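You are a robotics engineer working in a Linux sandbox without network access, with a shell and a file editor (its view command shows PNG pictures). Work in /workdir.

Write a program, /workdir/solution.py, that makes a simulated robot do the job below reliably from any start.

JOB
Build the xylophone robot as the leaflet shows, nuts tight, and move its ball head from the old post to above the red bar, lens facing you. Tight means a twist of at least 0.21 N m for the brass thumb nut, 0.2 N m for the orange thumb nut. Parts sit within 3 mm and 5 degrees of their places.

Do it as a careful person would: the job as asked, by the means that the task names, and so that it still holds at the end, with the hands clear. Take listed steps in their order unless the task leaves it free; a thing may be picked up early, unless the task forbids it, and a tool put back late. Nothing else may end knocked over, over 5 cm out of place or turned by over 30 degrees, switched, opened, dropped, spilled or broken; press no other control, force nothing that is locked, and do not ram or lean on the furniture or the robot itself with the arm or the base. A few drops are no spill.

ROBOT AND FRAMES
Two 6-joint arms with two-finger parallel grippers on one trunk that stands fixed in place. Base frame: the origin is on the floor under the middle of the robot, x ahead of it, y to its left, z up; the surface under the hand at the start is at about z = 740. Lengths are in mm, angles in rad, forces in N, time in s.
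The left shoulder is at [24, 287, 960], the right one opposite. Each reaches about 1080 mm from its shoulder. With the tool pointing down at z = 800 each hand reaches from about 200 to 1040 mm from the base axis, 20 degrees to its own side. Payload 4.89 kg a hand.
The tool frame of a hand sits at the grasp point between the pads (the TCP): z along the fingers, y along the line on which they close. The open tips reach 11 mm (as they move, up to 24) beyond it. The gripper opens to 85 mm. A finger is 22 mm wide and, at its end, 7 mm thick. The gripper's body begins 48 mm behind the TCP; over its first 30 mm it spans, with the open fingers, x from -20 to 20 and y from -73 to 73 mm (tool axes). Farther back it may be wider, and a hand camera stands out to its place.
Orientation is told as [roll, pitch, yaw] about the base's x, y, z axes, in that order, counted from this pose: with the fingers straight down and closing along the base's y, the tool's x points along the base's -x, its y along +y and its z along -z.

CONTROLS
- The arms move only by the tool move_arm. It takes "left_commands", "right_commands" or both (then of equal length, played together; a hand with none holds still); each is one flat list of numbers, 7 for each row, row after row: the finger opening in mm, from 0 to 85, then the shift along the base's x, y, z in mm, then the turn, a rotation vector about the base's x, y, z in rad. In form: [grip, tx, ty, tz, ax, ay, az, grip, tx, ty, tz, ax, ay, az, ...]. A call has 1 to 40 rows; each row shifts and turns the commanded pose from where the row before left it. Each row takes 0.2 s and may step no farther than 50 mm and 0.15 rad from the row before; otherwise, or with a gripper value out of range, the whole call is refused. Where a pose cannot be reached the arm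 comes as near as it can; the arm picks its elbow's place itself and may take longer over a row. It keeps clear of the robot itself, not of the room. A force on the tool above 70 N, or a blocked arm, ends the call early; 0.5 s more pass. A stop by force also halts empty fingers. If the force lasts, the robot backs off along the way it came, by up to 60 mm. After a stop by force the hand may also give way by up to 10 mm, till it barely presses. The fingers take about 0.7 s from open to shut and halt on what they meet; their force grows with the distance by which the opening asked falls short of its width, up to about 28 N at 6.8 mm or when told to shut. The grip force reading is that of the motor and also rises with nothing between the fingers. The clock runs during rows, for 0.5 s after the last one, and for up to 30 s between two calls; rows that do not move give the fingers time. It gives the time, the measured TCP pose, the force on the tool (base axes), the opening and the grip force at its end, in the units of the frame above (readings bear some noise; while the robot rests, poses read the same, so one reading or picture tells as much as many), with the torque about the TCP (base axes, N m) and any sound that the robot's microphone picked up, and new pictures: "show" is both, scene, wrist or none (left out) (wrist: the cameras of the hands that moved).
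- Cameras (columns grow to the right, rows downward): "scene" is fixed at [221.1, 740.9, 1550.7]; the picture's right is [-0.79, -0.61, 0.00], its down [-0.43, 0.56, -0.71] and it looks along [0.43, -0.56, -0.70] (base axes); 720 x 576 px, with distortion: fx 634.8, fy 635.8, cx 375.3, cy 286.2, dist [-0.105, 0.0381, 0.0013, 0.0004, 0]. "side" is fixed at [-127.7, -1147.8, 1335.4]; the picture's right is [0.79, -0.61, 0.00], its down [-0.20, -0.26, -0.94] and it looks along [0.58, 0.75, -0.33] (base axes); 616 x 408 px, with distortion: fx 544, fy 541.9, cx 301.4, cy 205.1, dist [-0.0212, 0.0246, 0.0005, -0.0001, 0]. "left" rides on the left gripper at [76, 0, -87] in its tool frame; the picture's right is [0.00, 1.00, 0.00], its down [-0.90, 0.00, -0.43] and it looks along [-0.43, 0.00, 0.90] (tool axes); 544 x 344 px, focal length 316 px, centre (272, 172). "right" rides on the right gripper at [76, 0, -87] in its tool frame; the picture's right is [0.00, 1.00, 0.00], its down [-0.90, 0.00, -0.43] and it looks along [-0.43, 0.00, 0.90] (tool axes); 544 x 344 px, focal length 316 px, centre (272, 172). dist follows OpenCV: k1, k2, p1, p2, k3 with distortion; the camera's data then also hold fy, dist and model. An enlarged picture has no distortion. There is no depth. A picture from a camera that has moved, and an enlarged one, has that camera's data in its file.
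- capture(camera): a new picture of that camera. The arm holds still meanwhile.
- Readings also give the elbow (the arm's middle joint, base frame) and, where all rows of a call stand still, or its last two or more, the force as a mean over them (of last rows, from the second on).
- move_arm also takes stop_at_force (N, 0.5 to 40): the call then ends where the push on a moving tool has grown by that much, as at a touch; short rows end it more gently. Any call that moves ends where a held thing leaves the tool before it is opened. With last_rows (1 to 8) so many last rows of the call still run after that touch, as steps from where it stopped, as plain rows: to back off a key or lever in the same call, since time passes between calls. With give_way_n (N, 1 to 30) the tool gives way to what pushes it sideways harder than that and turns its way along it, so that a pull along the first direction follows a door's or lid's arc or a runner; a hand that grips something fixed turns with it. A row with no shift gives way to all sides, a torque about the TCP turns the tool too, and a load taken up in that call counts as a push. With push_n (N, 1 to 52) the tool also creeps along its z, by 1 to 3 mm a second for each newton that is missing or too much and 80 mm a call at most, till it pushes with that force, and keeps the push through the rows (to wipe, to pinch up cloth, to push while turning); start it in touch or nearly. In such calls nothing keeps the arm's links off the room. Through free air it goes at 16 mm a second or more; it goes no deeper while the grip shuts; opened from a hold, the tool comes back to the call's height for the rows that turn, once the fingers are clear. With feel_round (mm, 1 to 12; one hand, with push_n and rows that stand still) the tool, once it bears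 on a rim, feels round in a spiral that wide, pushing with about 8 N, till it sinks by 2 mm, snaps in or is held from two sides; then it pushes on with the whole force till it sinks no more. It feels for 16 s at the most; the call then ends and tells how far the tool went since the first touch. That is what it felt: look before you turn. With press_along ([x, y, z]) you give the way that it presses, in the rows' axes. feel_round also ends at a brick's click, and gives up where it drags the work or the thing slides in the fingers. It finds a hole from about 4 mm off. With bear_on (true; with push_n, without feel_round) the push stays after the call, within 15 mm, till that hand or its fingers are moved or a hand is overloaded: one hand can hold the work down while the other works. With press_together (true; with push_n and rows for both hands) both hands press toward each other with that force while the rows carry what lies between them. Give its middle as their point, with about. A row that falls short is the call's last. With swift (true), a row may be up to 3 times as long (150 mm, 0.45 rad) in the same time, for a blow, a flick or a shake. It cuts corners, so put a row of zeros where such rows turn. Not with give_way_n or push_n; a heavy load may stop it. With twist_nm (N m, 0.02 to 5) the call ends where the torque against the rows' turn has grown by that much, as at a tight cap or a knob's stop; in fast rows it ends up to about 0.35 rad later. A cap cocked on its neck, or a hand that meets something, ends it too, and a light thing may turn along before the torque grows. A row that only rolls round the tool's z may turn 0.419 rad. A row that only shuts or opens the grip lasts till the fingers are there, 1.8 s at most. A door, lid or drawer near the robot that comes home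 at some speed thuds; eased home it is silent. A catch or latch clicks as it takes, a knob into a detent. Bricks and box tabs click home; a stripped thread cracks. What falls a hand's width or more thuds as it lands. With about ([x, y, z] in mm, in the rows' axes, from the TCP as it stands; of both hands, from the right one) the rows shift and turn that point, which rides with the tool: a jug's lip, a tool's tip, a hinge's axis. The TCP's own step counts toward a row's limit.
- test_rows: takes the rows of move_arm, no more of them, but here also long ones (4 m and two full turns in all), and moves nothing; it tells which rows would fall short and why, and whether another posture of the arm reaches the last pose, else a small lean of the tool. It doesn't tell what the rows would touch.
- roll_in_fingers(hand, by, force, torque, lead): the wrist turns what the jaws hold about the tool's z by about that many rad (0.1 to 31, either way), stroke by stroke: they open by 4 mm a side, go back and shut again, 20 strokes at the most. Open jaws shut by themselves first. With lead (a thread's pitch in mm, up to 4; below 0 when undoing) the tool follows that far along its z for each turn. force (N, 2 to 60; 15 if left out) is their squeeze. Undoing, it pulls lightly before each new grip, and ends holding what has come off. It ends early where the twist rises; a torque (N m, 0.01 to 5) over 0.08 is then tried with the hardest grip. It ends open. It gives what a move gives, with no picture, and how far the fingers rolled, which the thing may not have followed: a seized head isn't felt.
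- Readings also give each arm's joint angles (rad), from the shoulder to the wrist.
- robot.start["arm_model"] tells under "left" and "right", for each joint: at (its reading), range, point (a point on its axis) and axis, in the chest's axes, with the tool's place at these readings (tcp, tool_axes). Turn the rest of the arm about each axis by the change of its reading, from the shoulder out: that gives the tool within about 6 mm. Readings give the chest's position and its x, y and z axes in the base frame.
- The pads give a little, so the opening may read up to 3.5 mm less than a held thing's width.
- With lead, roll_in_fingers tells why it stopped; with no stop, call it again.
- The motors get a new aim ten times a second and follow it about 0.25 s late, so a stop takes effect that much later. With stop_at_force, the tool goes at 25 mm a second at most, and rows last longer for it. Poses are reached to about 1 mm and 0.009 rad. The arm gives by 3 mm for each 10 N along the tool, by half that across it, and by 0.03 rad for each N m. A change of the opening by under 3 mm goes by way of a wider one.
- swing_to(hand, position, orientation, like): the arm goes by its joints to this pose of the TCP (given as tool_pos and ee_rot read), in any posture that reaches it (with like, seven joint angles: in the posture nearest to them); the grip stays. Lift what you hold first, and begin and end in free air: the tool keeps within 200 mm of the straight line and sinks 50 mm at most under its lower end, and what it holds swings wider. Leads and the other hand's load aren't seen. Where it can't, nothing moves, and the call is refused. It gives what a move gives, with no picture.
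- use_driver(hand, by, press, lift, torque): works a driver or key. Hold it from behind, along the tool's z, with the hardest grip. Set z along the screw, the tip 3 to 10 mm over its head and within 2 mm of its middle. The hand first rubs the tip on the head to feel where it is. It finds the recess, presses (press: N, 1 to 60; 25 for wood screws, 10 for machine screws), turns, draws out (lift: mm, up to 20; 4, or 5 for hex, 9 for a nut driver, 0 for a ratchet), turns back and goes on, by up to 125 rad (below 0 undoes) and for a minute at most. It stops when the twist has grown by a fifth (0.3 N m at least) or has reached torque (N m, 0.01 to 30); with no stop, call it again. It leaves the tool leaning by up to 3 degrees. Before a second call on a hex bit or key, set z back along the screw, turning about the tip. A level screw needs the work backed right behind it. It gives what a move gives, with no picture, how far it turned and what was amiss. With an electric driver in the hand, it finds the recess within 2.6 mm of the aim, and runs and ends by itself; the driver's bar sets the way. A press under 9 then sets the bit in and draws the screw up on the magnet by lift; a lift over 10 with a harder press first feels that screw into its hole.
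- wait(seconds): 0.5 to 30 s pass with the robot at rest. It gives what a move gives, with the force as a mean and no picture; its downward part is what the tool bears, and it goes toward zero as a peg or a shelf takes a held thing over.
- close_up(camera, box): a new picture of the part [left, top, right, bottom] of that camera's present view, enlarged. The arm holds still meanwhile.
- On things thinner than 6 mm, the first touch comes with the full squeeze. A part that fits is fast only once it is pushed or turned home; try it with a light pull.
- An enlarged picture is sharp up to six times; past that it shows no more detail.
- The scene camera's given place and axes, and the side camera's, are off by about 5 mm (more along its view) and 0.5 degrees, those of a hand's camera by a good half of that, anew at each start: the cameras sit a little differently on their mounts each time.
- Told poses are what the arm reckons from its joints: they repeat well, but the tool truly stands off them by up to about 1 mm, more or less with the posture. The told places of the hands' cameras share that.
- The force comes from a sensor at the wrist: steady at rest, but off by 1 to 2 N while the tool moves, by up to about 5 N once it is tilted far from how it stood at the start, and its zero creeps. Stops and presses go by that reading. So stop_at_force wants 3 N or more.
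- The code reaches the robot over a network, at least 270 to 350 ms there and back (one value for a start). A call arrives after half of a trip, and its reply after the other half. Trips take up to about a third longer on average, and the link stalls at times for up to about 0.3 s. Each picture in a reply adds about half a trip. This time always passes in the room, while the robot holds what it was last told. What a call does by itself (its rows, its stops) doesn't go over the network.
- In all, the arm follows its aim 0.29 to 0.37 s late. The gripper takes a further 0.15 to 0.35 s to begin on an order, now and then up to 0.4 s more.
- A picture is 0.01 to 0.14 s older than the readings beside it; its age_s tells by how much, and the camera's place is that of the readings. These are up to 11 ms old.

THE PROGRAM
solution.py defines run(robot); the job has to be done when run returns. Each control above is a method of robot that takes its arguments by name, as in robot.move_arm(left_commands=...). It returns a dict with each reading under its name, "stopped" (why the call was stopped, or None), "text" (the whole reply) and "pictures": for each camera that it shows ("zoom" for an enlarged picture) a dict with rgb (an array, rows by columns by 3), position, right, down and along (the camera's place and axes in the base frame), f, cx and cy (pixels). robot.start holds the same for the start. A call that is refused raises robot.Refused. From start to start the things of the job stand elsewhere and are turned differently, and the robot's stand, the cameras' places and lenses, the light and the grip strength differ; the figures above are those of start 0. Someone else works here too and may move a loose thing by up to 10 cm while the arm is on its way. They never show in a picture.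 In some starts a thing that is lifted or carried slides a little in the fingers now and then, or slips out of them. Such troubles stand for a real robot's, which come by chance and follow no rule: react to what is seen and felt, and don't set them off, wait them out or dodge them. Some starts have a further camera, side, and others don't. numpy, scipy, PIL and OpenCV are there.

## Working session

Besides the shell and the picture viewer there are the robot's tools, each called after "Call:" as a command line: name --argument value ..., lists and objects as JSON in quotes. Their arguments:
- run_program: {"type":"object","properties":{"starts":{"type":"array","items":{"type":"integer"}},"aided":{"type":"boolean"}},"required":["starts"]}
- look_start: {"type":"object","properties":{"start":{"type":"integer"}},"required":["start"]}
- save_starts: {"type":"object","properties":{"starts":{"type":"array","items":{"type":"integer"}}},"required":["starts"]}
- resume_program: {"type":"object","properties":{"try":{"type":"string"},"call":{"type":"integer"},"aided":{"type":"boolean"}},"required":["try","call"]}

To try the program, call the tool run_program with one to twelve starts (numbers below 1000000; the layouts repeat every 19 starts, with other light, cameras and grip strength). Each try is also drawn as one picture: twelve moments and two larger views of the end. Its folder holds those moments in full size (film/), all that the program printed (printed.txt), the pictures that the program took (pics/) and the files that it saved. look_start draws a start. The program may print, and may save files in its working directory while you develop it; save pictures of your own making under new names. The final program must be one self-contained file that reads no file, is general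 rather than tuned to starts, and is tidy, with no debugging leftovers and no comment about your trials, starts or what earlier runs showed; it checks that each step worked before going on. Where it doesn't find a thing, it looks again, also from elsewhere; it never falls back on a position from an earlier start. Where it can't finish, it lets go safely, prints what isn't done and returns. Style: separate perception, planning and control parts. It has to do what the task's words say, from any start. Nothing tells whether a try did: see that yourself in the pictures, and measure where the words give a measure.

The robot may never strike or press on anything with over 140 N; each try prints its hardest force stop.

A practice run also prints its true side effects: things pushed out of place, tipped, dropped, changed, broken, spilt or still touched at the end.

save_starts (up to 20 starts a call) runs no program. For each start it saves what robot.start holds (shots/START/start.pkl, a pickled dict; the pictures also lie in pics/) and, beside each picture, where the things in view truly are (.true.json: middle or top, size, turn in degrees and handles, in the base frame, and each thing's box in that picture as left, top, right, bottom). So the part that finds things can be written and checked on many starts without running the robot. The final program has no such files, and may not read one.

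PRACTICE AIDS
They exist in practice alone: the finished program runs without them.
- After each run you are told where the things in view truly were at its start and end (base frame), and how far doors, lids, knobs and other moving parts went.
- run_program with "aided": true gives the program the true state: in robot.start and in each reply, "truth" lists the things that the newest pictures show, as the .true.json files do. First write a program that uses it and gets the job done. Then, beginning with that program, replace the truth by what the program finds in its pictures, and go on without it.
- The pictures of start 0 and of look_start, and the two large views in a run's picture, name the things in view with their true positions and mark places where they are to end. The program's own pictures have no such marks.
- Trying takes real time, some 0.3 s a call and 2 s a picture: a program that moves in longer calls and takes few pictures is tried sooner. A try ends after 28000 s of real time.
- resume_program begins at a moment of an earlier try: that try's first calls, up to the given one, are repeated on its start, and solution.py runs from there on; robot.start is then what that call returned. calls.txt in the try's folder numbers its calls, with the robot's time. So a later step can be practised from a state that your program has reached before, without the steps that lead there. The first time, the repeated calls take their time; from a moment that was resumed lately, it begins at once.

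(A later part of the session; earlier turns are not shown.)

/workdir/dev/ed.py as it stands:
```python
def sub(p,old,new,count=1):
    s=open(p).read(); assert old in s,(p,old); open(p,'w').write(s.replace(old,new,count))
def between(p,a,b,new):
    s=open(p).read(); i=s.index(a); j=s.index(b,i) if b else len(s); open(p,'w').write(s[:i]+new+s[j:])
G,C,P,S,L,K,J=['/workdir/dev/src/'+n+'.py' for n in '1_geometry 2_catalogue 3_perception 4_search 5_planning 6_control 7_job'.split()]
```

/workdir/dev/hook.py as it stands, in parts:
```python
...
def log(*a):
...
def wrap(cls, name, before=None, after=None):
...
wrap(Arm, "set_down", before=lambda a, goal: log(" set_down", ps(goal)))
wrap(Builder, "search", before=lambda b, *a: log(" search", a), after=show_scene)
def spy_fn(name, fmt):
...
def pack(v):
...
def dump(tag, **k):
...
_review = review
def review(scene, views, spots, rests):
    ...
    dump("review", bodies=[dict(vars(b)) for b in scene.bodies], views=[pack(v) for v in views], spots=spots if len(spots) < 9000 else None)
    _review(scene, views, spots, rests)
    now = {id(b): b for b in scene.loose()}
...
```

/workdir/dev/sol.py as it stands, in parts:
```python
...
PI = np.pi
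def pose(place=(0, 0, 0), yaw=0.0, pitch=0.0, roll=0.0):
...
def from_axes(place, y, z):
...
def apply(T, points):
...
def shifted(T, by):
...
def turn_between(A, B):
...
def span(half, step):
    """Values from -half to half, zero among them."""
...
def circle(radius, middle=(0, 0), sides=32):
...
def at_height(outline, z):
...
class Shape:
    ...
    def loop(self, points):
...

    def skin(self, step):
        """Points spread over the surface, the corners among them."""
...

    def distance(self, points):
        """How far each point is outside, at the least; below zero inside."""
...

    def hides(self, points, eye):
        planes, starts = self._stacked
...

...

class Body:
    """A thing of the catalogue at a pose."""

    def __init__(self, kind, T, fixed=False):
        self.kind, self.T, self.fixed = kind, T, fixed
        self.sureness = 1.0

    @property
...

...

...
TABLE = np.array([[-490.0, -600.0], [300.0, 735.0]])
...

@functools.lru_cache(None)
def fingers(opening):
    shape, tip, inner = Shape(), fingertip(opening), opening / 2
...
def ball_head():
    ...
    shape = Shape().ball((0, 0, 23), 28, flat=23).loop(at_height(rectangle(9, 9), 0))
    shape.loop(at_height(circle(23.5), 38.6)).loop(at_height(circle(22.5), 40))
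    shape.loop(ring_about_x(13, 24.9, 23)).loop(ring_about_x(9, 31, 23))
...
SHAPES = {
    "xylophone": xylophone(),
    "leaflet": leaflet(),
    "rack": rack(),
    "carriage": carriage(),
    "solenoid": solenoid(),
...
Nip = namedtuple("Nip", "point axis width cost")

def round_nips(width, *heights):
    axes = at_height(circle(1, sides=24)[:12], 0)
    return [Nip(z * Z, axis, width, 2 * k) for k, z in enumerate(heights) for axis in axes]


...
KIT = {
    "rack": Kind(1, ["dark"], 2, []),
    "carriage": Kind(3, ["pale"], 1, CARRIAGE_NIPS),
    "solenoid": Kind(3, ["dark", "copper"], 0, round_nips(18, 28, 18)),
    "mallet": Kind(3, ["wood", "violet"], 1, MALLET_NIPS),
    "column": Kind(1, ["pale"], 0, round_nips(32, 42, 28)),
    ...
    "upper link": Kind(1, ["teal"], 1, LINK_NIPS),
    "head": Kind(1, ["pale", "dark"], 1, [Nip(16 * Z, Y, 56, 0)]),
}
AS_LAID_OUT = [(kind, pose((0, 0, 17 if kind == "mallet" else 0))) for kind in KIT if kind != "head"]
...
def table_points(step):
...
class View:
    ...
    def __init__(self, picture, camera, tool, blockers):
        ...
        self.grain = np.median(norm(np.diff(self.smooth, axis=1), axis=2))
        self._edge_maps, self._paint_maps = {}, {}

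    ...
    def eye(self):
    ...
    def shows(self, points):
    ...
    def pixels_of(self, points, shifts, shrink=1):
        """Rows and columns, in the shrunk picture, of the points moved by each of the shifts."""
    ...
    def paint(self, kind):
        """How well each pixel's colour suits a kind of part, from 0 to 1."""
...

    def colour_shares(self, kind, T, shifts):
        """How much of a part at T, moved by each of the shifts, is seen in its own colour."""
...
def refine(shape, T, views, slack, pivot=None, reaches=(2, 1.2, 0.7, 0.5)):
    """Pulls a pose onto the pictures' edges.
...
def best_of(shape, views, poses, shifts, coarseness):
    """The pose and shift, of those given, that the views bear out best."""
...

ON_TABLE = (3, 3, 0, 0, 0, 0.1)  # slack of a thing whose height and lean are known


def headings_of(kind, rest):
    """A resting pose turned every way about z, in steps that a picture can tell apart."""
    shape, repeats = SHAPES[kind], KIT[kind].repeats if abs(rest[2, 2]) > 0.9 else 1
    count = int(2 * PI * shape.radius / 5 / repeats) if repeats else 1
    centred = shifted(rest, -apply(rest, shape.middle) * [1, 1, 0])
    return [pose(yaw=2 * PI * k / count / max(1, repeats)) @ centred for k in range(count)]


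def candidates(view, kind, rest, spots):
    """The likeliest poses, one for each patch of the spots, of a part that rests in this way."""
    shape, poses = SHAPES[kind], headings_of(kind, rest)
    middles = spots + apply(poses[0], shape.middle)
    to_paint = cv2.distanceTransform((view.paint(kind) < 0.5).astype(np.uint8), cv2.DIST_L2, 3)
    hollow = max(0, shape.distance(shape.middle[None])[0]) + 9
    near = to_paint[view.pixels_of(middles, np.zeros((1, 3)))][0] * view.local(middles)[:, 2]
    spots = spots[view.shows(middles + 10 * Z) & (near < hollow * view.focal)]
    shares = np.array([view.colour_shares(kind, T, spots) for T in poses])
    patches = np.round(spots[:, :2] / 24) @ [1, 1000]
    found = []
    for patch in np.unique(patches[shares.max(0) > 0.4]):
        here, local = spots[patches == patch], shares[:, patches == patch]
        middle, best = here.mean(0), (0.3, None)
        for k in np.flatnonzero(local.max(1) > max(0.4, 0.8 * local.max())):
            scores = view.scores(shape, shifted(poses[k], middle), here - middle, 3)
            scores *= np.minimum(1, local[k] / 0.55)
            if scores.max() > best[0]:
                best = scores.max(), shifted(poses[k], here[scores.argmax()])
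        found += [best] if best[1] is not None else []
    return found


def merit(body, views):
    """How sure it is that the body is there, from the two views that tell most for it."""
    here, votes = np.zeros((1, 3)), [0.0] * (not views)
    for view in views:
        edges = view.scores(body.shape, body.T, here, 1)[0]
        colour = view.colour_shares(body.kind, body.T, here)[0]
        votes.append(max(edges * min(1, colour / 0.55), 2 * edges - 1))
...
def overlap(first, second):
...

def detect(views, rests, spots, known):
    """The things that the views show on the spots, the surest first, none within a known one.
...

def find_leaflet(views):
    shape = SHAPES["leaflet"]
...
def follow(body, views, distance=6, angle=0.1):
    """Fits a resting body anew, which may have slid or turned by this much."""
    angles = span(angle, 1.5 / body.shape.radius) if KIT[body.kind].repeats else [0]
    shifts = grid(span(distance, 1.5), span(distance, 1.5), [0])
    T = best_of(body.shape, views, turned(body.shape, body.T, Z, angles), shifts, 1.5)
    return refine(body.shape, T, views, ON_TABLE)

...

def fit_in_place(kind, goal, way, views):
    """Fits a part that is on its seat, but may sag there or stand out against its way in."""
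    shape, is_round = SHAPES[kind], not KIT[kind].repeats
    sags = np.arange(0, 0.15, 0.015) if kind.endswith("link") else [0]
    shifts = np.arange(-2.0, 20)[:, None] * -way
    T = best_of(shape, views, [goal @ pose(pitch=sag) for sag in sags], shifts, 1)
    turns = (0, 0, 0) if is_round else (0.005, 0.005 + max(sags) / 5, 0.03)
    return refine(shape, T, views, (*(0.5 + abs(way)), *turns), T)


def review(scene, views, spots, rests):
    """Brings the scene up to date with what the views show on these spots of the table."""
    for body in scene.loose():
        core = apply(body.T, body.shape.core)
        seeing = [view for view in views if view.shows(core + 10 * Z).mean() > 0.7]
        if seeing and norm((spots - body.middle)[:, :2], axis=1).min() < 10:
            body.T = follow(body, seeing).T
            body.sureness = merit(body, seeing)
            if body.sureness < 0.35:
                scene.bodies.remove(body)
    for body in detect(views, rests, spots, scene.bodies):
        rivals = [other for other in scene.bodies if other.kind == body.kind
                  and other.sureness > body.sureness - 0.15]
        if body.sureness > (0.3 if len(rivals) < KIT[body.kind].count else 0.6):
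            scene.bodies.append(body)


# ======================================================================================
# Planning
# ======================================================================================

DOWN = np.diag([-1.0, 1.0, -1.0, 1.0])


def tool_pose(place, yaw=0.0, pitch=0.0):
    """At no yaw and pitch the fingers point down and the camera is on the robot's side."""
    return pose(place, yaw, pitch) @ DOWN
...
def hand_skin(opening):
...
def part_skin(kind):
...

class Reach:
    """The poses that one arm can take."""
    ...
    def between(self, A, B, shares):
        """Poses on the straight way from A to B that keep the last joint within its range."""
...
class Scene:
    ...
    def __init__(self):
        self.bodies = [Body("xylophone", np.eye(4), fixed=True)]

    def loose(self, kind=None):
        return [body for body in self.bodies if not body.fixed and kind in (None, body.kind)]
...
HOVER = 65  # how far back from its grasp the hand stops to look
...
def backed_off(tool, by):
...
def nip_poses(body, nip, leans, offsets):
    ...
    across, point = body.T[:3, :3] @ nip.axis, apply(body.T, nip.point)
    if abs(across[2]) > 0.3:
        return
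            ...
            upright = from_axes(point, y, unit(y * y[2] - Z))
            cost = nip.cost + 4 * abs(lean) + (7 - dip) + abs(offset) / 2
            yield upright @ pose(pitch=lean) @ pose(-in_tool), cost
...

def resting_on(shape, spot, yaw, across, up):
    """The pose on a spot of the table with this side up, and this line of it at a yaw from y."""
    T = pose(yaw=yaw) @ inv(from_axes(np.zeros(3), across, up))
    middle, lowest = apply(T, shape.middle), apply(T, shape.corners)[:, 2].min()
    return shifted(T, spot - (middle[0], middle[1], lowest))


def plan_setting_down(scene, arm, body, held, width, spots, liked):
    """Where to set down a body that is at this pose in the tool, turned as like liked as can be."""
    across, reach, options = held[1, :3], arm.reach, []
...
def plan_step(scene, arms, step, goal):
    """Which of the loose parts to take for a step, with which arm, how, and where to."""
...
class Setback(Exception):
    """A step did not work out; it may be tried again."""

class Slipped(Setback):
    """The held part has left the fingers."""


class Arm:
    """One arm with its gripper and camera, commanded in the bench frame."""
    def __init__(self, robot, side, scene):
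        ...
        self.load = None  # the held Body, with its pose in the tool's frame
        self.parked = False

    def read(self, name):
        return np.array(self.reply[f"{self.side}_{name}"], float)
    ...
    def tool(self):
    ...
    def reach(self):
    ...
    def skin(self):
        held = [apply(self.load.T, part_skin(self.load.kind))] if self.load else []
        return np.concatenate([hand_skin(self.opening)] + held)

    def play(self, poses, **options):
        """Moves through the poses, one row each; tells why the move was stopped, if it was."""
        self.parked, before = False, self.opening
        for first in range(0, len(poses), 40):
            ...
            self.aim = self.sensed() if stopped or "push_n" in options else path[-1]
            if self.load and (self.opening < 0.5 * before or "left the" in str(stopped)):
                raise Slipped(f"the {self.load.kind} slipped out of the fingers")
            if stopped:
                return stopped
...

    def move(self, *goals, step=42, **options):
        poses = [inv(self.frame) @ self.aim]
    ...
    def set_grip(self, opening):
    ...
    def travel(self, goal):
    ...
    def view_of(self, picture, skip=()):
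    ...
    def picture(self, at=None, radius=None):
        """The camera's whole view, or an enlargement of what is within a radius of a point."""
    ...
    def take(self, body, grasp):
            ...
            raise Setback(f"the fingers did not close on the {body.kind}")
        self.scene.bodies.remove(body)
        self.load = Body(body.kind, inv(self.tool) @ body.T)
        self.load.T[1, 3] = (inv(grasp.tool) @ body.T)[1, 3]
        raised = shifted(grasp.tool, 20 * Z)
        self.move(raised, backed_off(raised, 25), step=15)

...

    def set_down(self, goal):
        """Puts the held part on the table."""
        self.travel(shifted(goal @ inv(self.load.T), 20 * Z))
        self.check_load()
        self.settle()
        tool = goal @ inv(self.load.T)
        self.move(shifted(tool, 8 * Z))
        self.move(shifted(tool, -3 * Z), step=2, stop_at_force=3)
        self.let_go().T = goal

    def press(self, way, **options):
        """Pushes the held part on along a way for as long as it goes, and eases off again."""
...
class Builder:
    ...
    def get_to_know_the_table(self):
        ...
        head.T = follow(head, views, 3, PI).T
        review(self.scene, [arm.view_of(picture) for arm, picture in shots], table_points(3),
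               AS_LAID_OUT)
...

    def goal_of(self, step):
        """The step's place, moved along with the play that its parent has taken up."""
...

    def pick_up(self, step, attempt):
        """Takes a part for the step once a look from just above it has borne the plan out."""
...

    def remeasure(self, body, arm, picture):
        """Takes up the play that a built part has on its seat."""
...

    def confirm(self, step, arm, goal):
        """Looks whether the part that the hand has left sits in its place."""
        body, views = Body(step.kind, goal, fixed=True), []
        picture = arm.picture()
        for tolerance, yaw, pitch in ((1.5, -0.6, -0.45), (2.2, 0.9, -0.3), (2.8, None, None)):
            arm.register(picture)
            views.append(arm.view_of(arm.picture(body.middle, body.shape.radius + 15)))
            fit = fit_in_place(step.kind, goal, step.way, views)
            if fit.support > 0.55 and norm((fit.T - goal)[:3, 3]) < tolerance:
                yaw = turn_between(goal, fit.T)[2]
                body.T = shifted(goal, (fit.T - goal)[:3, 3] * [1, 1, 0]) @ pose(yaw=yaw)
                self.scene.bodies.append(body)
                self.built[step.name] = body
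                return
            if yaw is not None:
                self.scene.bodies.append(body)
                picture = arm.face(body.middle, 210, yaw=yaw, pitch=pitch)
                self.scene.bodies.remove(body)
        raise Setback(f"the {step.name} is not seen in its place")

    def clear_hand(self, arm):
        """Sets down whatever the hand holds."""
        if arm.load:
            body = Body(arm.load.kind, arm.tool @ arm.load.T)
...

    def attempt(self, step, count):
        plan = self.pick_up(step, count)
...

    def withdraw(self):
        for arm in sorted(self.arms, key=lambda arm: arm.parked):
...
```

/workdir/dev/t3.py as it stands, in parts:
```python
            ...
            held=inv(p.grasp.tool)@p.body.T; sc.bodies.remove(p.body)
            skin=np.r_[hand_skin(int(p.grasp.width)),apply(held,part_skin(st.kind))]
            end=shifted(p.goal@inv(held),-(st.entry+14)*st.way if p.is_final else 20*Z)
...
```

View /workdir/runs/017_start7/film.png

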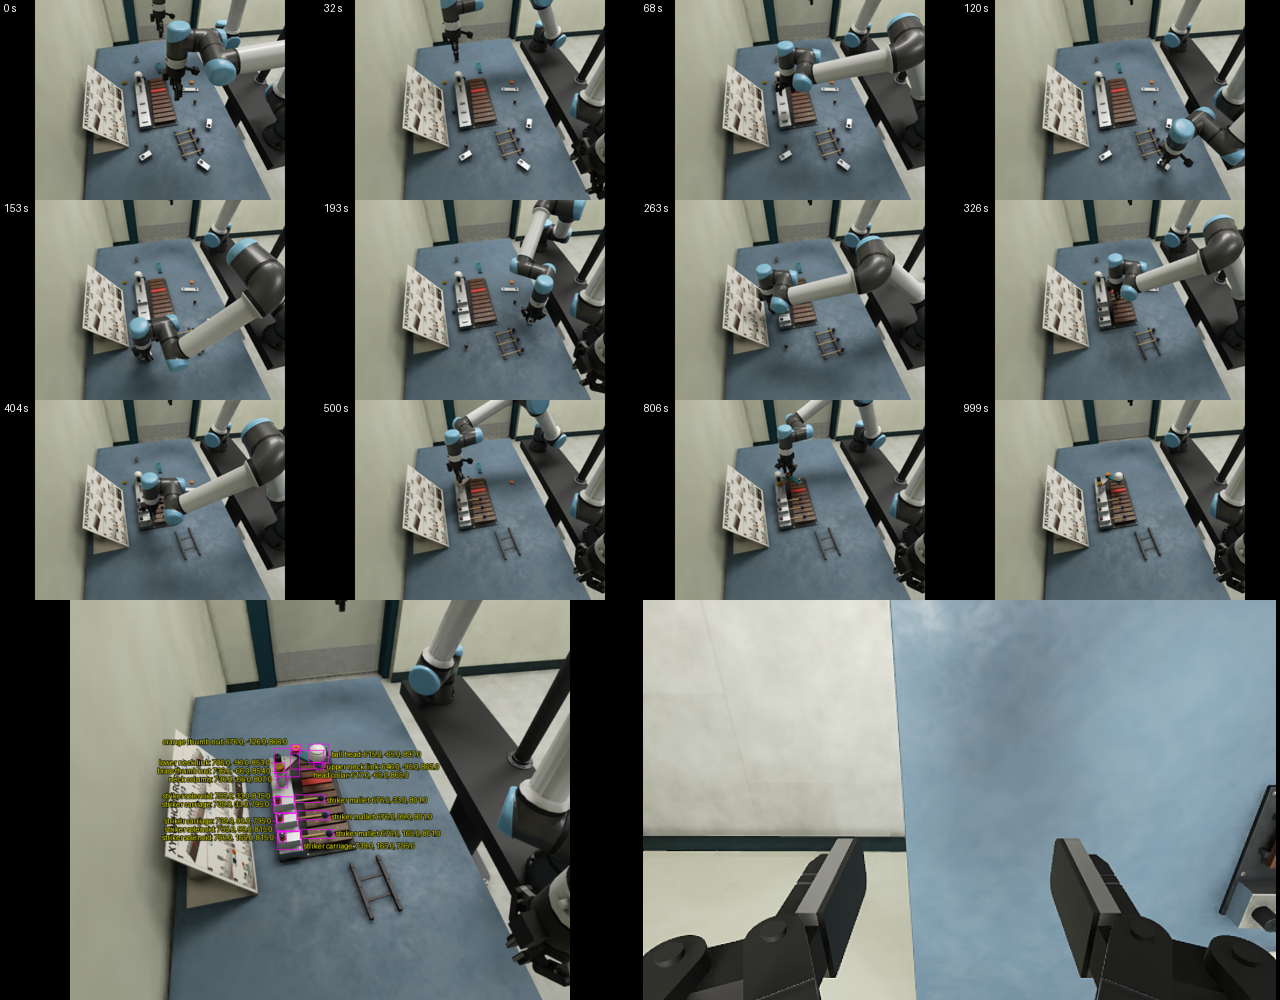

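```bash
cd /workdir; cp -r dev/src dev/src_v1; python3 - <<'EOF'
import sys; sys.path.insert(0,'dev')
from ed import *
sub(G,'''    def __init__(self, kind, T, fixed=False):
        self.kind, self.T, self.fixed = kind, T, fixed
        self.sureness = 1.0
''','''    def __init__(self, kind, T, fixed=False, askew=False):
        self.kind, self.T, self.fixed = kind, T, fixed
        self.askew = askew  # whether its height and lean are in doubt
        self.sureness = 1.0
        self.exit = 20 * Z  # the shift that frees it from where it is
''')
sub(G,'''class Body:
''','''def resting_on(shape, spot, yaw, across, up):
    """The pose on a spot of the table with this side up, and this line of it at a yaw from y."""
    T = pose(yaw=yaw) @ inv(from_axes(np.zeros(3), across, up))
    middle, lowest = apply(T, shape.middle), apply(T, shape.corners)[:, 2].min()
    return shifted(T, spot - np.r_[middle[:2], lowest])


class Body:
''')
between(L,"def resting_on","def plan_setting_down","")
sub(G,'''    def skin(self, step):''','''    @functools.lru_cache(None)
    def skin(self, step):''')
sub(C,'''    shape.loop(at_height(circle(23.5), 38.6))''','''    shape.loop(at_height(circle(15.9), 0))
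    shape.loop(at_height(circle(23.5), 38.6))''')
sub(C,'''def round_nips(width, *heights):
    axes = at_height(circle(1, sides=24)[:12], 0)
    return [Nip(z * Z, axis, width, 2 * k) for k, z in enumerate(heights) for axis in axes]
''','''def round_nips(width, *heights, cost=0):
    axes = at_height(circle(1, sides=24)[:12], 0)
    return [Nip(z * Z, axis, width, cost + 2 * k) for k, z in enumerate(heights) for axis in axes]
''')
sub(C,'''[Nip(16 * Z, Y, 56, 0)]''','''[Nip(16 * Z, Y, 56, 0)] + round_nips(57, 23, cost=8)''')
between(S,"ON_TABLE","def merit",'''ON_TABLE = (3, 3, 0, 0, 0, 0.1)  # slack of a thing whose height and lean are known
ASKEW = (3, 3, 2, 0.1, 0.1, 0.1)


class Ground:
    """The heights of all that a falling part may come to lie on."""

    STEP = 2

    def __init__(self, bodies):
        cells = table_points(self.STEP)
        heights = np.zeros(len(cells), np.float32)
        for body in bodies:
            if body.kind != "leaflet" and apply(body.T, body.shape.corners)[:, 2].min() < 45:
                near = norm((cells - body.middle)[:, :2], axis=1) < body.shape.radius
                tops = body.shape.tops(apply(inv(body.T), cells[near]), body.T[2, :3])
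                heights[near] = np.maximum(heights[near], tops)
        self.heights = heights.reshape(len(np.arange(*TABLE[:, 0], self.STEP)), -1)

    def under(self, spots, offsets=np.zeros((1, 3))):
        """The height under each of the spots, moved by each of the offsets."""
        spots, offsets = (spots[:, :2] - TABLE[0]) / self.STEP, offsets[:, :2] / self.STEP
        i, j = (np.add.outer(a, b).clip(0, count - 1) for a, b, count in
                zip(spots.T.round().astype(int), offsets.T.round().astype(int), self.heights.shape))
        return self.heights[i, j]

    def settle(self, shape, T, spots):
        """The spots raised to where a shape at T would touch down, and whether it stays there."""
        points = apply(T, shape.skin(5))
        depths = self.under(spots, points) - np.float32(points[:, 2])
        heights = depths.max(1)
        arms = (points - apply(T, shape.core).mean(0))[:, :2] @ circle(1, sides=8).T
        props = np.float32(depths > heights[:, None] - 2) @ np.float32(arms > -0.12 * shape.radius)
        return spots + heights[:, None] * Z, props.all(1)


def ways_to_lie(kind):
    """A part's poses with each side up that may come to the top when it falls."""
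    shape = SHAPES[kind]

    def tilts(across, first, last):
        width = np.ptp(shape.corners - np.outer(shape.corners @ across, across), axis=0).max()
        step = PI / 2 / np.ceil(width / 7)
        angles = [angle for angle in span(PI, step)[1:] if first <= angle <= last]
        return [(across, np.cos(a) * Z + np.sin(a) * np.cross(across, Z)) for a in angles]

    if kind == "mallet":
        sides = tilts(Y, -0.6, 0.6)
    elif kind == "head":
        sides = [side for axis in at_height(circle(1, sides=20)[:10], 0)
                 for side in tilts(axis, -PI, PI)]
    elif KIT[kind].repeats:
        sides = tilts(Y, -PI, PI) + tilts(X, -PI, PI)
    else:
        sides = tilts(Y, 0, PI / 2 + 0.01 if kind in ("column", "collar") else PI + 0.01)
    sides = {tuple(up.round(3)): (across, up) for across, up in sides}.values()
    return [(kind, resting_on(shape, np.zeros(3), 0, *side)) for side in sides]


def headings_of(kind, rest):
    """A resting pose turned every way about z, in steps that a picture can tell apart."""
    shape, repeats = SHAPES[kind], KIT[kind].repeats if abs(rest[2, 2]) > 0.999 else 1
    count = int(2 * PI * shape.radius / 5 / repeats) if repeats else 1
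    centred = shifted(rest, -apply(rest, shape.middle) * [1, 1, 0])
    return [pose(yaw=2 * PI * k / count / max(1, repeats)) @ centred for k in range(count)]


def candidates(view, kind, poses, places, stable):
    """The likeliest pose on each patch of the table, of each pose moved to each of its places."""
    shares = np.zeros(stable.shape)
    for k in np.flatnonzero(stable.any(1)):
        shares[k, stable[k]] = view.colour_shares(kind, poses[k], places[k, stable[k]])
    patches = np.round(places[0, :, :2] / 24) @ [1, 1000]
    for patch in np.unique(patches[shares.max(0) > 0.4]):
        local, best = shares[:, patches == patch], (0.3, None)
        for k in np.flatnonzero(local.max(1) > max(0.4, 0.8 * local.max())):
            here = places[k, patches == patch]
            middle = here.mean(0)
            scores = view.scores(SHAPES[kind], shifted(poses[k], middle), here - middle, 3)
            scores *= np.minimum(1, local[k] / 0.55)
            if scores.max() > best[0]:
                best = scores.max(), shifted(poses[k], here[scores.argmax()])
        if best[1] is not None:
            yield best


def guesses(views, kind, rest, spots, ground):
    """Where each view suggests a part that rests in this way, on the ground if one is given."""
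    shape, poses = SHAPES[kind], headings_of(kind, rest)
    middles = spots + apply(poses[0], shape.middle) + (ground.under(spots) * Z if ground else 0)
    hollow = max(0, shape.distance(shape.middle[None])[0]) + (15 if ground else 9)
    near = np.array([view.shows(middles + 10 * Z) & (view.way_to_paint(kind, middles) < hollow)
                     for view in views])
    spots, near = spots[near.any(0)], near[:, near.any(0)]
    settled = [ground.settle(shape, T, spots) if ground else (spots, np.ones(len(spots), bool))
               for T in poses]
    places, stable = (np.array(column) for column in zip(*settled))
    return [guess for view, mask in zip(views, near)
            for guess in candidates(view, kind, poses, places[:, mask], stable[:, mask])]


''')
between(S,"def detect","def find_leaflet",'''def slack_of(body):
    return ASKEW if body.askew else ON_TABLE


def seeing(views, body):
    core = apply(body.T, body.shape.core)
    return [view for view in views if view.shows(core + 10 * Z).mean() > 0.7]


def detect(views, rests, spots, known, ground=None):
    """The things that the views show on the spots, the surest first, none within a known one.

    rests lists the ways in which they may lie, as pairs of a kind and a pose. Without a ground
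    they lie on the table.
    """
    for body in [] if ground else known:
        near = norm(spots - body.middle, axis=1) < body.shape.radius
        near[near] = body.shape.distance(apply(inv(body.T), spots[near] + 4 * Z)) < 3
        spots = spots[~near]
    found = []
    for kind in dict(rests):
        bodies, scores, tried = [], [], []
        for rest in (rest for other, rest in rests if other == kind):
            for score, T in guesses(views, kind, rest, spots, ground):
                lowest = apply(T, SHAPES[kind].corners)[:, 2].min()
                askew = ground is not None and (lowest > 1 or abs(T[2, :3]).max() < 0.999)
                bodies.append(Body(kind, T, askew=askew or bool(ground and kind == "mallet")))
                scores.append(merit(bodies[-1], seeing(views, bodies[-1]), 3) if ground else score)
        for body in (bodies[k] for k in np.argsort(scores)[::-1]):
            core = apply(body.T, body.shape.core)
            if len(tried) > (40 if ground else 6 * KIT[kind].count + 4):
                break
            if (any(norm(core - other, axis=1).mean() < (4 if ground else 8) for other in tried)
                    or any(overlap(body, other) for other in known)):
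                continue
            tried.append(core)
            witnesses = seeing(views, body)
            if witnesses:
                body.T = refine(body.shape, body.T, witnesses, slack_of(body), None, (3, 2, 1)).T
                body.sureness = merit(body, witnesses) - 0.03 * body.askew
                found.append(body)
    return winners(found)


def winners(bodies):
    """The bodies that no surer one is in the way of, the surest first."""
    kept = []
    for body in sorted(bodies, key=lambda body: -body.sureness):
        if body.sureness > 0.2 and not any(overlap(body, other) for other in kept):
            kept.append(body)
    return kept


''')
sub(S,"def merit(body, views):","def merit(body, views, coarseness=1):")
sub(S,"view.scores(body.shape, body.T, here, 1)[0]","view.scores(body.shape, body.T, here, coarseness)[0]")
sub(S,"    angles = span(angle, 1.5 / body.shape.radius) if KIT[body.kind].repeats else [0]\n","    is_round = not KIT[body.kind].repeats and abs(body.T[2, 2]) > 0.999\n    angles = [0] if is_round else span(angle, 1.5 / body.shape.radius)\n")
sub(S,"return refine(body.shape, T, views, ON_TABLE)","return refine(body.shape, T, views, slack_of(body))")
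between(S,"def fit_in_place",None,'''def fit_in_place(kind, goal, way, views):
    """Fits a part that is on its seat; a link's sag is left out of the pose that it gives."""
    shape, is_round, sagging = SHAPES[kind], not KIT[kind].repeats, kind.endswith("link")
    edge = pose(18 * X * sagging)
    poses = [goal @ edge @ pose(pitch=sag) @ inv(edge) for sag in np.arange(1 + 10 * sagging) / 60]
    T = best_of(shape, views, poses, np.arange(-2.0, 20)[:, None] * -way, 1)
    turns = (0, 0, 0) if is_round else (0.005, 0.005 + 0.03 * sagging, 0.03)
    fit = refine(shape, T, views, (*(0.5 + abs(way)), *turns), T @ edge)
    level = pose(yaw=turn_between(goal, fit.T)[2]) @ shifted(goal, -goal[:3, 3])
    return fit._replace(T=shifted(level, (fit.T @ edge)[:3, 3]) @ inv(edge))


def spots_around(place, radius):
    spots = table_points(3)
    return spots[norm((spots - place)[:, :2], axis=1) < radius]


def review(scene, views, spots):
    """Brings the scene up to date with what the views show on these spots of the table."""
    doubtful = []
    for body in scene.loose():
        witnesses = seeing(views, body)
        if witnesses and norm((spots - body.middle)[:, :2], axis=1).min() < 10:
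            body.T = follow(body, witnesses).T
            body.sureness = merit(body, witnesses)
            if body.sureness < 0.6:
                scene.bodies.remove(body)
                doubtful += [body] if body.sureness > 0.35 else []
    for body in winners(doubtful + detect(views, AS_LAID_OUT, spots, scene.bodies)):
        rivals = [other for other in scene.bodies if other.kind == body.kind
                  and other.sureness > body.sureness - 0.15]
        if body.sureness > (0.3 if len(rivals) < KIT[body.kind].count else 0.68):
            scene.bodies.append(body)


''')
sub(G,'''    def hides(self''','''    def tops(self, points, up):
        """How far it reaches above each point, along up; zero where it is not over the point."""
        planes, starts = self._stacked
        gain = planes[:, :3] @ up + 1e-9
        crossing = -(points @ planes[:, :3].T + planes[:, 3]) / gain
        enter = np.maximum.reduceat(np.where(gain < 0, crossing, 0), starts, 1)
        leave = np.minimum.reduceat(np.where(gain > 0, crossing, np.inf), starts, 1)
        return np.where(enter < leave, leave, 0).max(1)

    def hides(self''')
sub(P,'''    def colour_shares(self''','''    def way_to_paint(self, kind, points):
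        """How far each point is, across the view, from anything in the colour of a kind of part."""
        if kind not in self._way_maps:
            bare = (self.paint(kind) < 0.5).astype(np.uint8)
            self._way_maps[kind] = cv2.distanceTransform(bare, cv2.DIST_L2, 3) / self.focal
        pixels = self.pixels_of(points, np.zeros((1, 3)))
        return self._way_maps[kind][pixels][0] * self.local(points)[:, 2]

    def colour_shares(self''')
sub(P,"self._edge_maps, self._paint_maps = {}, {}","self._edge_maps, self._paint_maps, self._way_maps = {}, {}, {}")
between(L,"@functools.lru_cache(None)\ndef part_skin","class Reach","")
sub(L,"if abs(across[2]) > 0.3:","if abs(across[2]) > 0.55:")
sub(L,"cost = nip.cost + 4 * abs(lean) + (7 - dip) + abs(offset) / 2","cost = nip.cost + 4 * abs(lean) + 8 * abs(y[2]) + (7 - dip) + abs(offset) / 2")
sub(L,'''        self.bodies = [Body("xylophone", np.eye(4), fixed=True)]
''','''        self.bodies = [Body("xylophone", np.eye(4), fixed=True)]
        self.clue = None  # where a part was last known to be that has gone missing
''')
sub(K,'''class Slipped(Setback):
    """The held part has left the fingers."""


''','')
sub(K,'''        self.parked = False

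''','''        self.width = 0  # the opening at which it was gripped
        self.parked = False

''')
sub(K,'''        held = [apply(self.load.T, part_skin(self.load.kind))] if self.load else []
        return np.concatenate([hand_skin(self.opening)] + held)''','''        held = [apply(self.load.T, self.load.shape.skin(4))] if self.load else []
        return np.concatenate([hand_skin(max(self.opening, int(self.grip)))] + held)''')
sub(K,"self.parked, before = False, self.opening","self.parked, before = False, self.tool")
sub(K,'''            if self.load and (self.opening < 0.5 * before or "left the" in str(stopped)):
                raise Slipped(f"the {self.load.kind} slipped out of the fingers")
''','''            if self.load and (self.opening < 0.7 * self.width or "left the" in str(stopped)):
                self.give_up_load(before)
''')
sub(K,'''    def move(self, *goals''','''    def give_up_load(self, before):
        """Notes where the held part was lost, on the way from an earlier pose of the tool."""
        kind, self.load = self.load.kind, None
        back = (before - self.tool)[:3, 3]
        self.scene.clue = self.tool[:3, 3] + back * min(0.5, 130 / (norm(back) + 1))
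        self.set_grip(min(85, self.width + 8))
        raise Setback(f"the {kind} slipped out of the fingers")

    def move(self, *goals''')
sub(K,'''        self.scene.bodies.remove(body)
        self.load = Body(body.kind, inv(self.tool) @ body.T)
''','''        self.scene.bodies.remove(body)
        self.load, self.width = Body(body.kind, inv(self.tool) @ body.T), self.opening
''')
sub(K,'''        raised = shifted(grasp.tool, 20 * Z)
        self.move(raised, backed_off(raised, 25), step=15)''','''        free = shifted(grasp.tool, body.exit)
        self.move(free, backed_off(free, 25), step=15)''')
between(K,"    def set_down","    def press",'''    def set_down(self, goal):
        """Puts the held part on the table."""
        self.travel(shifted(goal @ inv(self.load.T), 30 * Z))
        self.check_load()
        self.settle()
        self.move(shifted(goal @ inv(self.load.T), -4 * Z), step=3, stop_at_force=3)
        body = self.let_go()
        body.T, body.askew = goal, goal[2, 2] < 0.9 or body.kind == "mallet"

''')
between(J,"        review(self.scene, [arm.view_of(picture) for arm, picture in shots], table_points(3),","    def goal_of",'''        review(self.scene, [arm.view_of(picture) for arm, picture in shots], table_points(3))

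    def look_at(self, place, distance, turn=0.0):
        """Views of a place from three sides."""
        arm = self.use(min(self.arms, key=lambda arm: norm(arm.reach.shoulder - place)))
        return [arm.view_of(arm.face(place, distance, yaw=yaw + turn, pitch=pitch))
                for yaw, pitch in ((-1.2, -0.3), (0, 0.3), (1.2, -0.3))]

    def spot(self, kind, views, spots):
        """The parts of a kind that seem to lie on the spots, in whatever way."""
        known = self.scene.bodies
        return detect(views, ways_to_lie(kind), spots, known, Ground(known))

    def search(self, kind, turn):
        """Looks for a missing part, first where it was last, and then all over the table."""
        clue, self.scene.clue = self.scene.clue, None
        for place in [None] if clue is None else [clue * [1, 1, 0], None]:
            if place is None:
                shots = [shot for arm in self.arms for shot in self.overview(arm, yaw=turn)]
                views, spots = [arm.view_of(picture) for arm, picture in shots], table_points(3)
            else:
                views, spots = self.look_at(place, 380, turn), spots_around(place, 220)
            for guess in self.spot(kind, views, spots)[:3]:
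                close = self.look_at(guess.middle, 220, turn)
                found = self.spot(kind, close, spots_around(guess.middle, 8 + guess.shape.radius / 3))
                if found and found[0].sureness > 0.5:
                    self.scene.bodies.append(found[0])
                    return

''')
between(J,"    def pick_up","    def remeasure",'''    def pick_up(self, step):
        """Takes a part for the step once a look from just above it has borne the plan out."""
        looked_from = None
        for _ in range(8):
            plan = plan_step(self.scene, self.arms, step, self.goal_of(step))
            if plan is None:
                raise Setback(f"no {step.kind} is seen that the hands can take")
            arm, hover = self.use(plan.arm), backed_off(plan.grasp.tool, HOVER)
            if (looked_from is arm and norm((hover - arm.tool)[:3, 3]) < 25
                    and norm(turn_between(hover, arm.tool)) < 0.4):
                arm.take(plan.body, plan.grasp)
                return plan
            arm.grip = float(plan.grasp.opening)
            arm.travel(hover)
            looked_from, self.scene.clue = arm, plan.body.middle
            review(self.scene, [arm.view_of(arm.picture())], spots_around(plan.body.middle, 110))
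            if plan.body not in self.scene.bodies:
                break
        raise Setback(f"the {step.kind} is not where it was seen")

''')
between(J,"    def confirm","    def clear_hand",'''    def confirm(self, step, arm, goal):
        """Looks whether the part that the hand has left sits in its place."""
        body, views = Body(step.kind, goal, fixed=True), []
        self.scene.bodies.append(body)
        for tolerance, yaw, pitch in ((1.5, None, None), (2.2, -0.6, -0.45), (2.8, 0.9, -0.3)):
            if views:
                arm.face(body.middle, 210, yaw=yaw, pitch=pitch)
            arm.register(arm.picture())
            views.append(arm.view_of(arm.picture(body.middle, body.shape.radius + 15), [body]))
            fit = fit_in_place(step.kind, goal, step.way, views)
            if fit.support > 0.55 and norm((fit.T - goal)[:3, 3]) < tolerance:
                body.T = shifted(fit.T, (goal - fit.T)[2, 3] * Z)
                self.built[step.name] = body
                return
        if fit.support > 0.55:
            body.T, body.fixed = fit.T, False
            body.exit = ((goal - fit.T)[:3, 3] @ step.way - step.entry - 6) * step.way
            raise Setback(f"the {step.name} is not all the way in")
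        self.scene.bodies.remove(body)
        self.scene.clue = body.middle
        raise Setback(f"the {step.name} is not seen in its place")

''')
between(J,"    def attempt","    def withdraw",'''    def attempt(self, step):
        plan = self.pick_up(step)
        arm = plan.arm
        if not plan.is_final:
            return arm.set_down(plan.goal)
        goal = self.fit_part(step, plan)
        if step.thread:
            if not arm.tighten(step.thread):
                raise Setback(f"the {step.name} did not get tight")
        else:
            self.scene.bodies.remove(arm.let_go())
        self.confirm(step, arm, goal)

    def do(self, step):
        for body in self.scene.bodies:
            if body.kind == step.kind and body not in self.built.values():
                body.fixed = False
        searches = 0
        for _ in range(12):
            try:
                for arm in self.arms:
                    self.clear_hand(arm)
                known = sum(body.kind == step.kind for body in self.scene.bodies)
                if known < KIT[step.kind].count and (searches < 1 or not self.scene.loose(step.kind)):
                    searches += 1
                    self.search(step.kind, 0.4 * ((searches + 1) % 3 - 1))
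                self.attempt(step)
            except Setback as setback:
                print(setback)
            if step.name in self.built:
                return
        raise Setback(f"giving up on the {step.name}")

''')
H='/workdir/dev/hook.py'
sub(H,"def review(scene, views, spots, rests):","def review(scene, views, spots):")
sub(H,"_review(scene, views, spots, rests)","_review(scene, views, spots)")
sub(H,'''wrap(Builder, "search", before=lambda b, *a: log(" search", a), after=show_scene)''','''wrap(Builder, "search", before=lambda b, *a: log(" search", a, b.scene.clue))
_spot = Builder.spot
def spot(b, kind, views, spots):
    t = time.process_time()
    dump("spot", kind=kind, bodies=[dict(vars(x)) for x in b.scene.bodies], views=[pack(v) for v in views], spots=spots if len(spots) < 30000 else None)
    r = _spot(b, kind, views, spots)
    log("   spot", kind, len(spots), f"cpu {time.process_time() - t:.0f}", " | ".join(f"{x.sureness:.2f} {np.round(x.middle)} up {x.T[2,:3]}" for x in r[:3]))
    return r
Builder.spot = spot''')
EOF
sed -i 's/part_skin(st.kind)/SHAPES[st.kind].skin(4)/' dev/t3.py
python3 dev/build.py; python3 - <<'EOF'
import sys; sys.path.insert(0,'/workdir/dev')
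from sol import *
for k in KIT:
    w=ways_to_lie(k); print(k,len(w),sum(len(headings_of(*r)) for r in w),len(SHAPES[k].skin(5)))
EOF
cat dev/t2.py
```

```text
1808 lines
rack 150 17880 864
carriage 54 2484 362
solenoid 13 299 143
mallet 13 1014 175
column 9 313 330
collar 5 73 98
brass nut 11 182 119
orange nut 9 128 91
lower link 86 6622 430
upper link 90 6930 419
head 314 12874 452
import sys; sys.path.insert(0,'dev')
from data import *
out=[]
for s,d in DIRS:
    if len(sys.argv)>1 and str(s) not in sys.argv[1:]: continue
    fixed=[Body('xylophone',np.eye(4),True),Body('head',HEAD_AT_START,True)]
    V=views(d,fixed); t=time.time(); L=find_leaflet([V[0],V[5]]); t1=time.time()-t
    out.append(draw(V[0],[(SHAPES['leaflet'],L.T)]))
    fixed.append(Body('leaflet',L.T,True)); V=views(d,fixed); t=time.time()
    rests=[(k,pose((0,0,17 if k=='mallet' else 0))) for k in KIT if k!='head']
    F=detect(V,rests,table_points(3),fixed); B=true_bodies(s); txt=[]; good=[]; used=set()
    for f in F:
        m=[b for b in B if b.kind==f.kind and norm(b.middle-f.middle)<6 and (KIT[f.kind].repeats!=1 or norm(turn_between(b.T,f.T))<0.15)]
        if m: good.append((round(f.sureness,2),f.kind,round(norm(m[0].middle-f.middle),1))); used.add(m[0])
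        elif f.sureness>0.33: txt.append(f'FALSE {f.kind} {f.middle[:2].round()} {f.sureness:.2f}')
    print(s,f'{t1:.1f} {time.time()-t:.1f}s leaflet',L.T[:2,3].round(),round(L.T[1,0],2),round(L.support,2),'weakest',[(float(a),b) for a,b,_ in sorted(good)[:3]],'maxerr',max(g[2] for g in good),txt,'MISSED',[(b.kind,b.middle.round().tolist()) for b in B if b not in used],flush=True)
mont(out,4,'/tmp/v.png',0.7)
```

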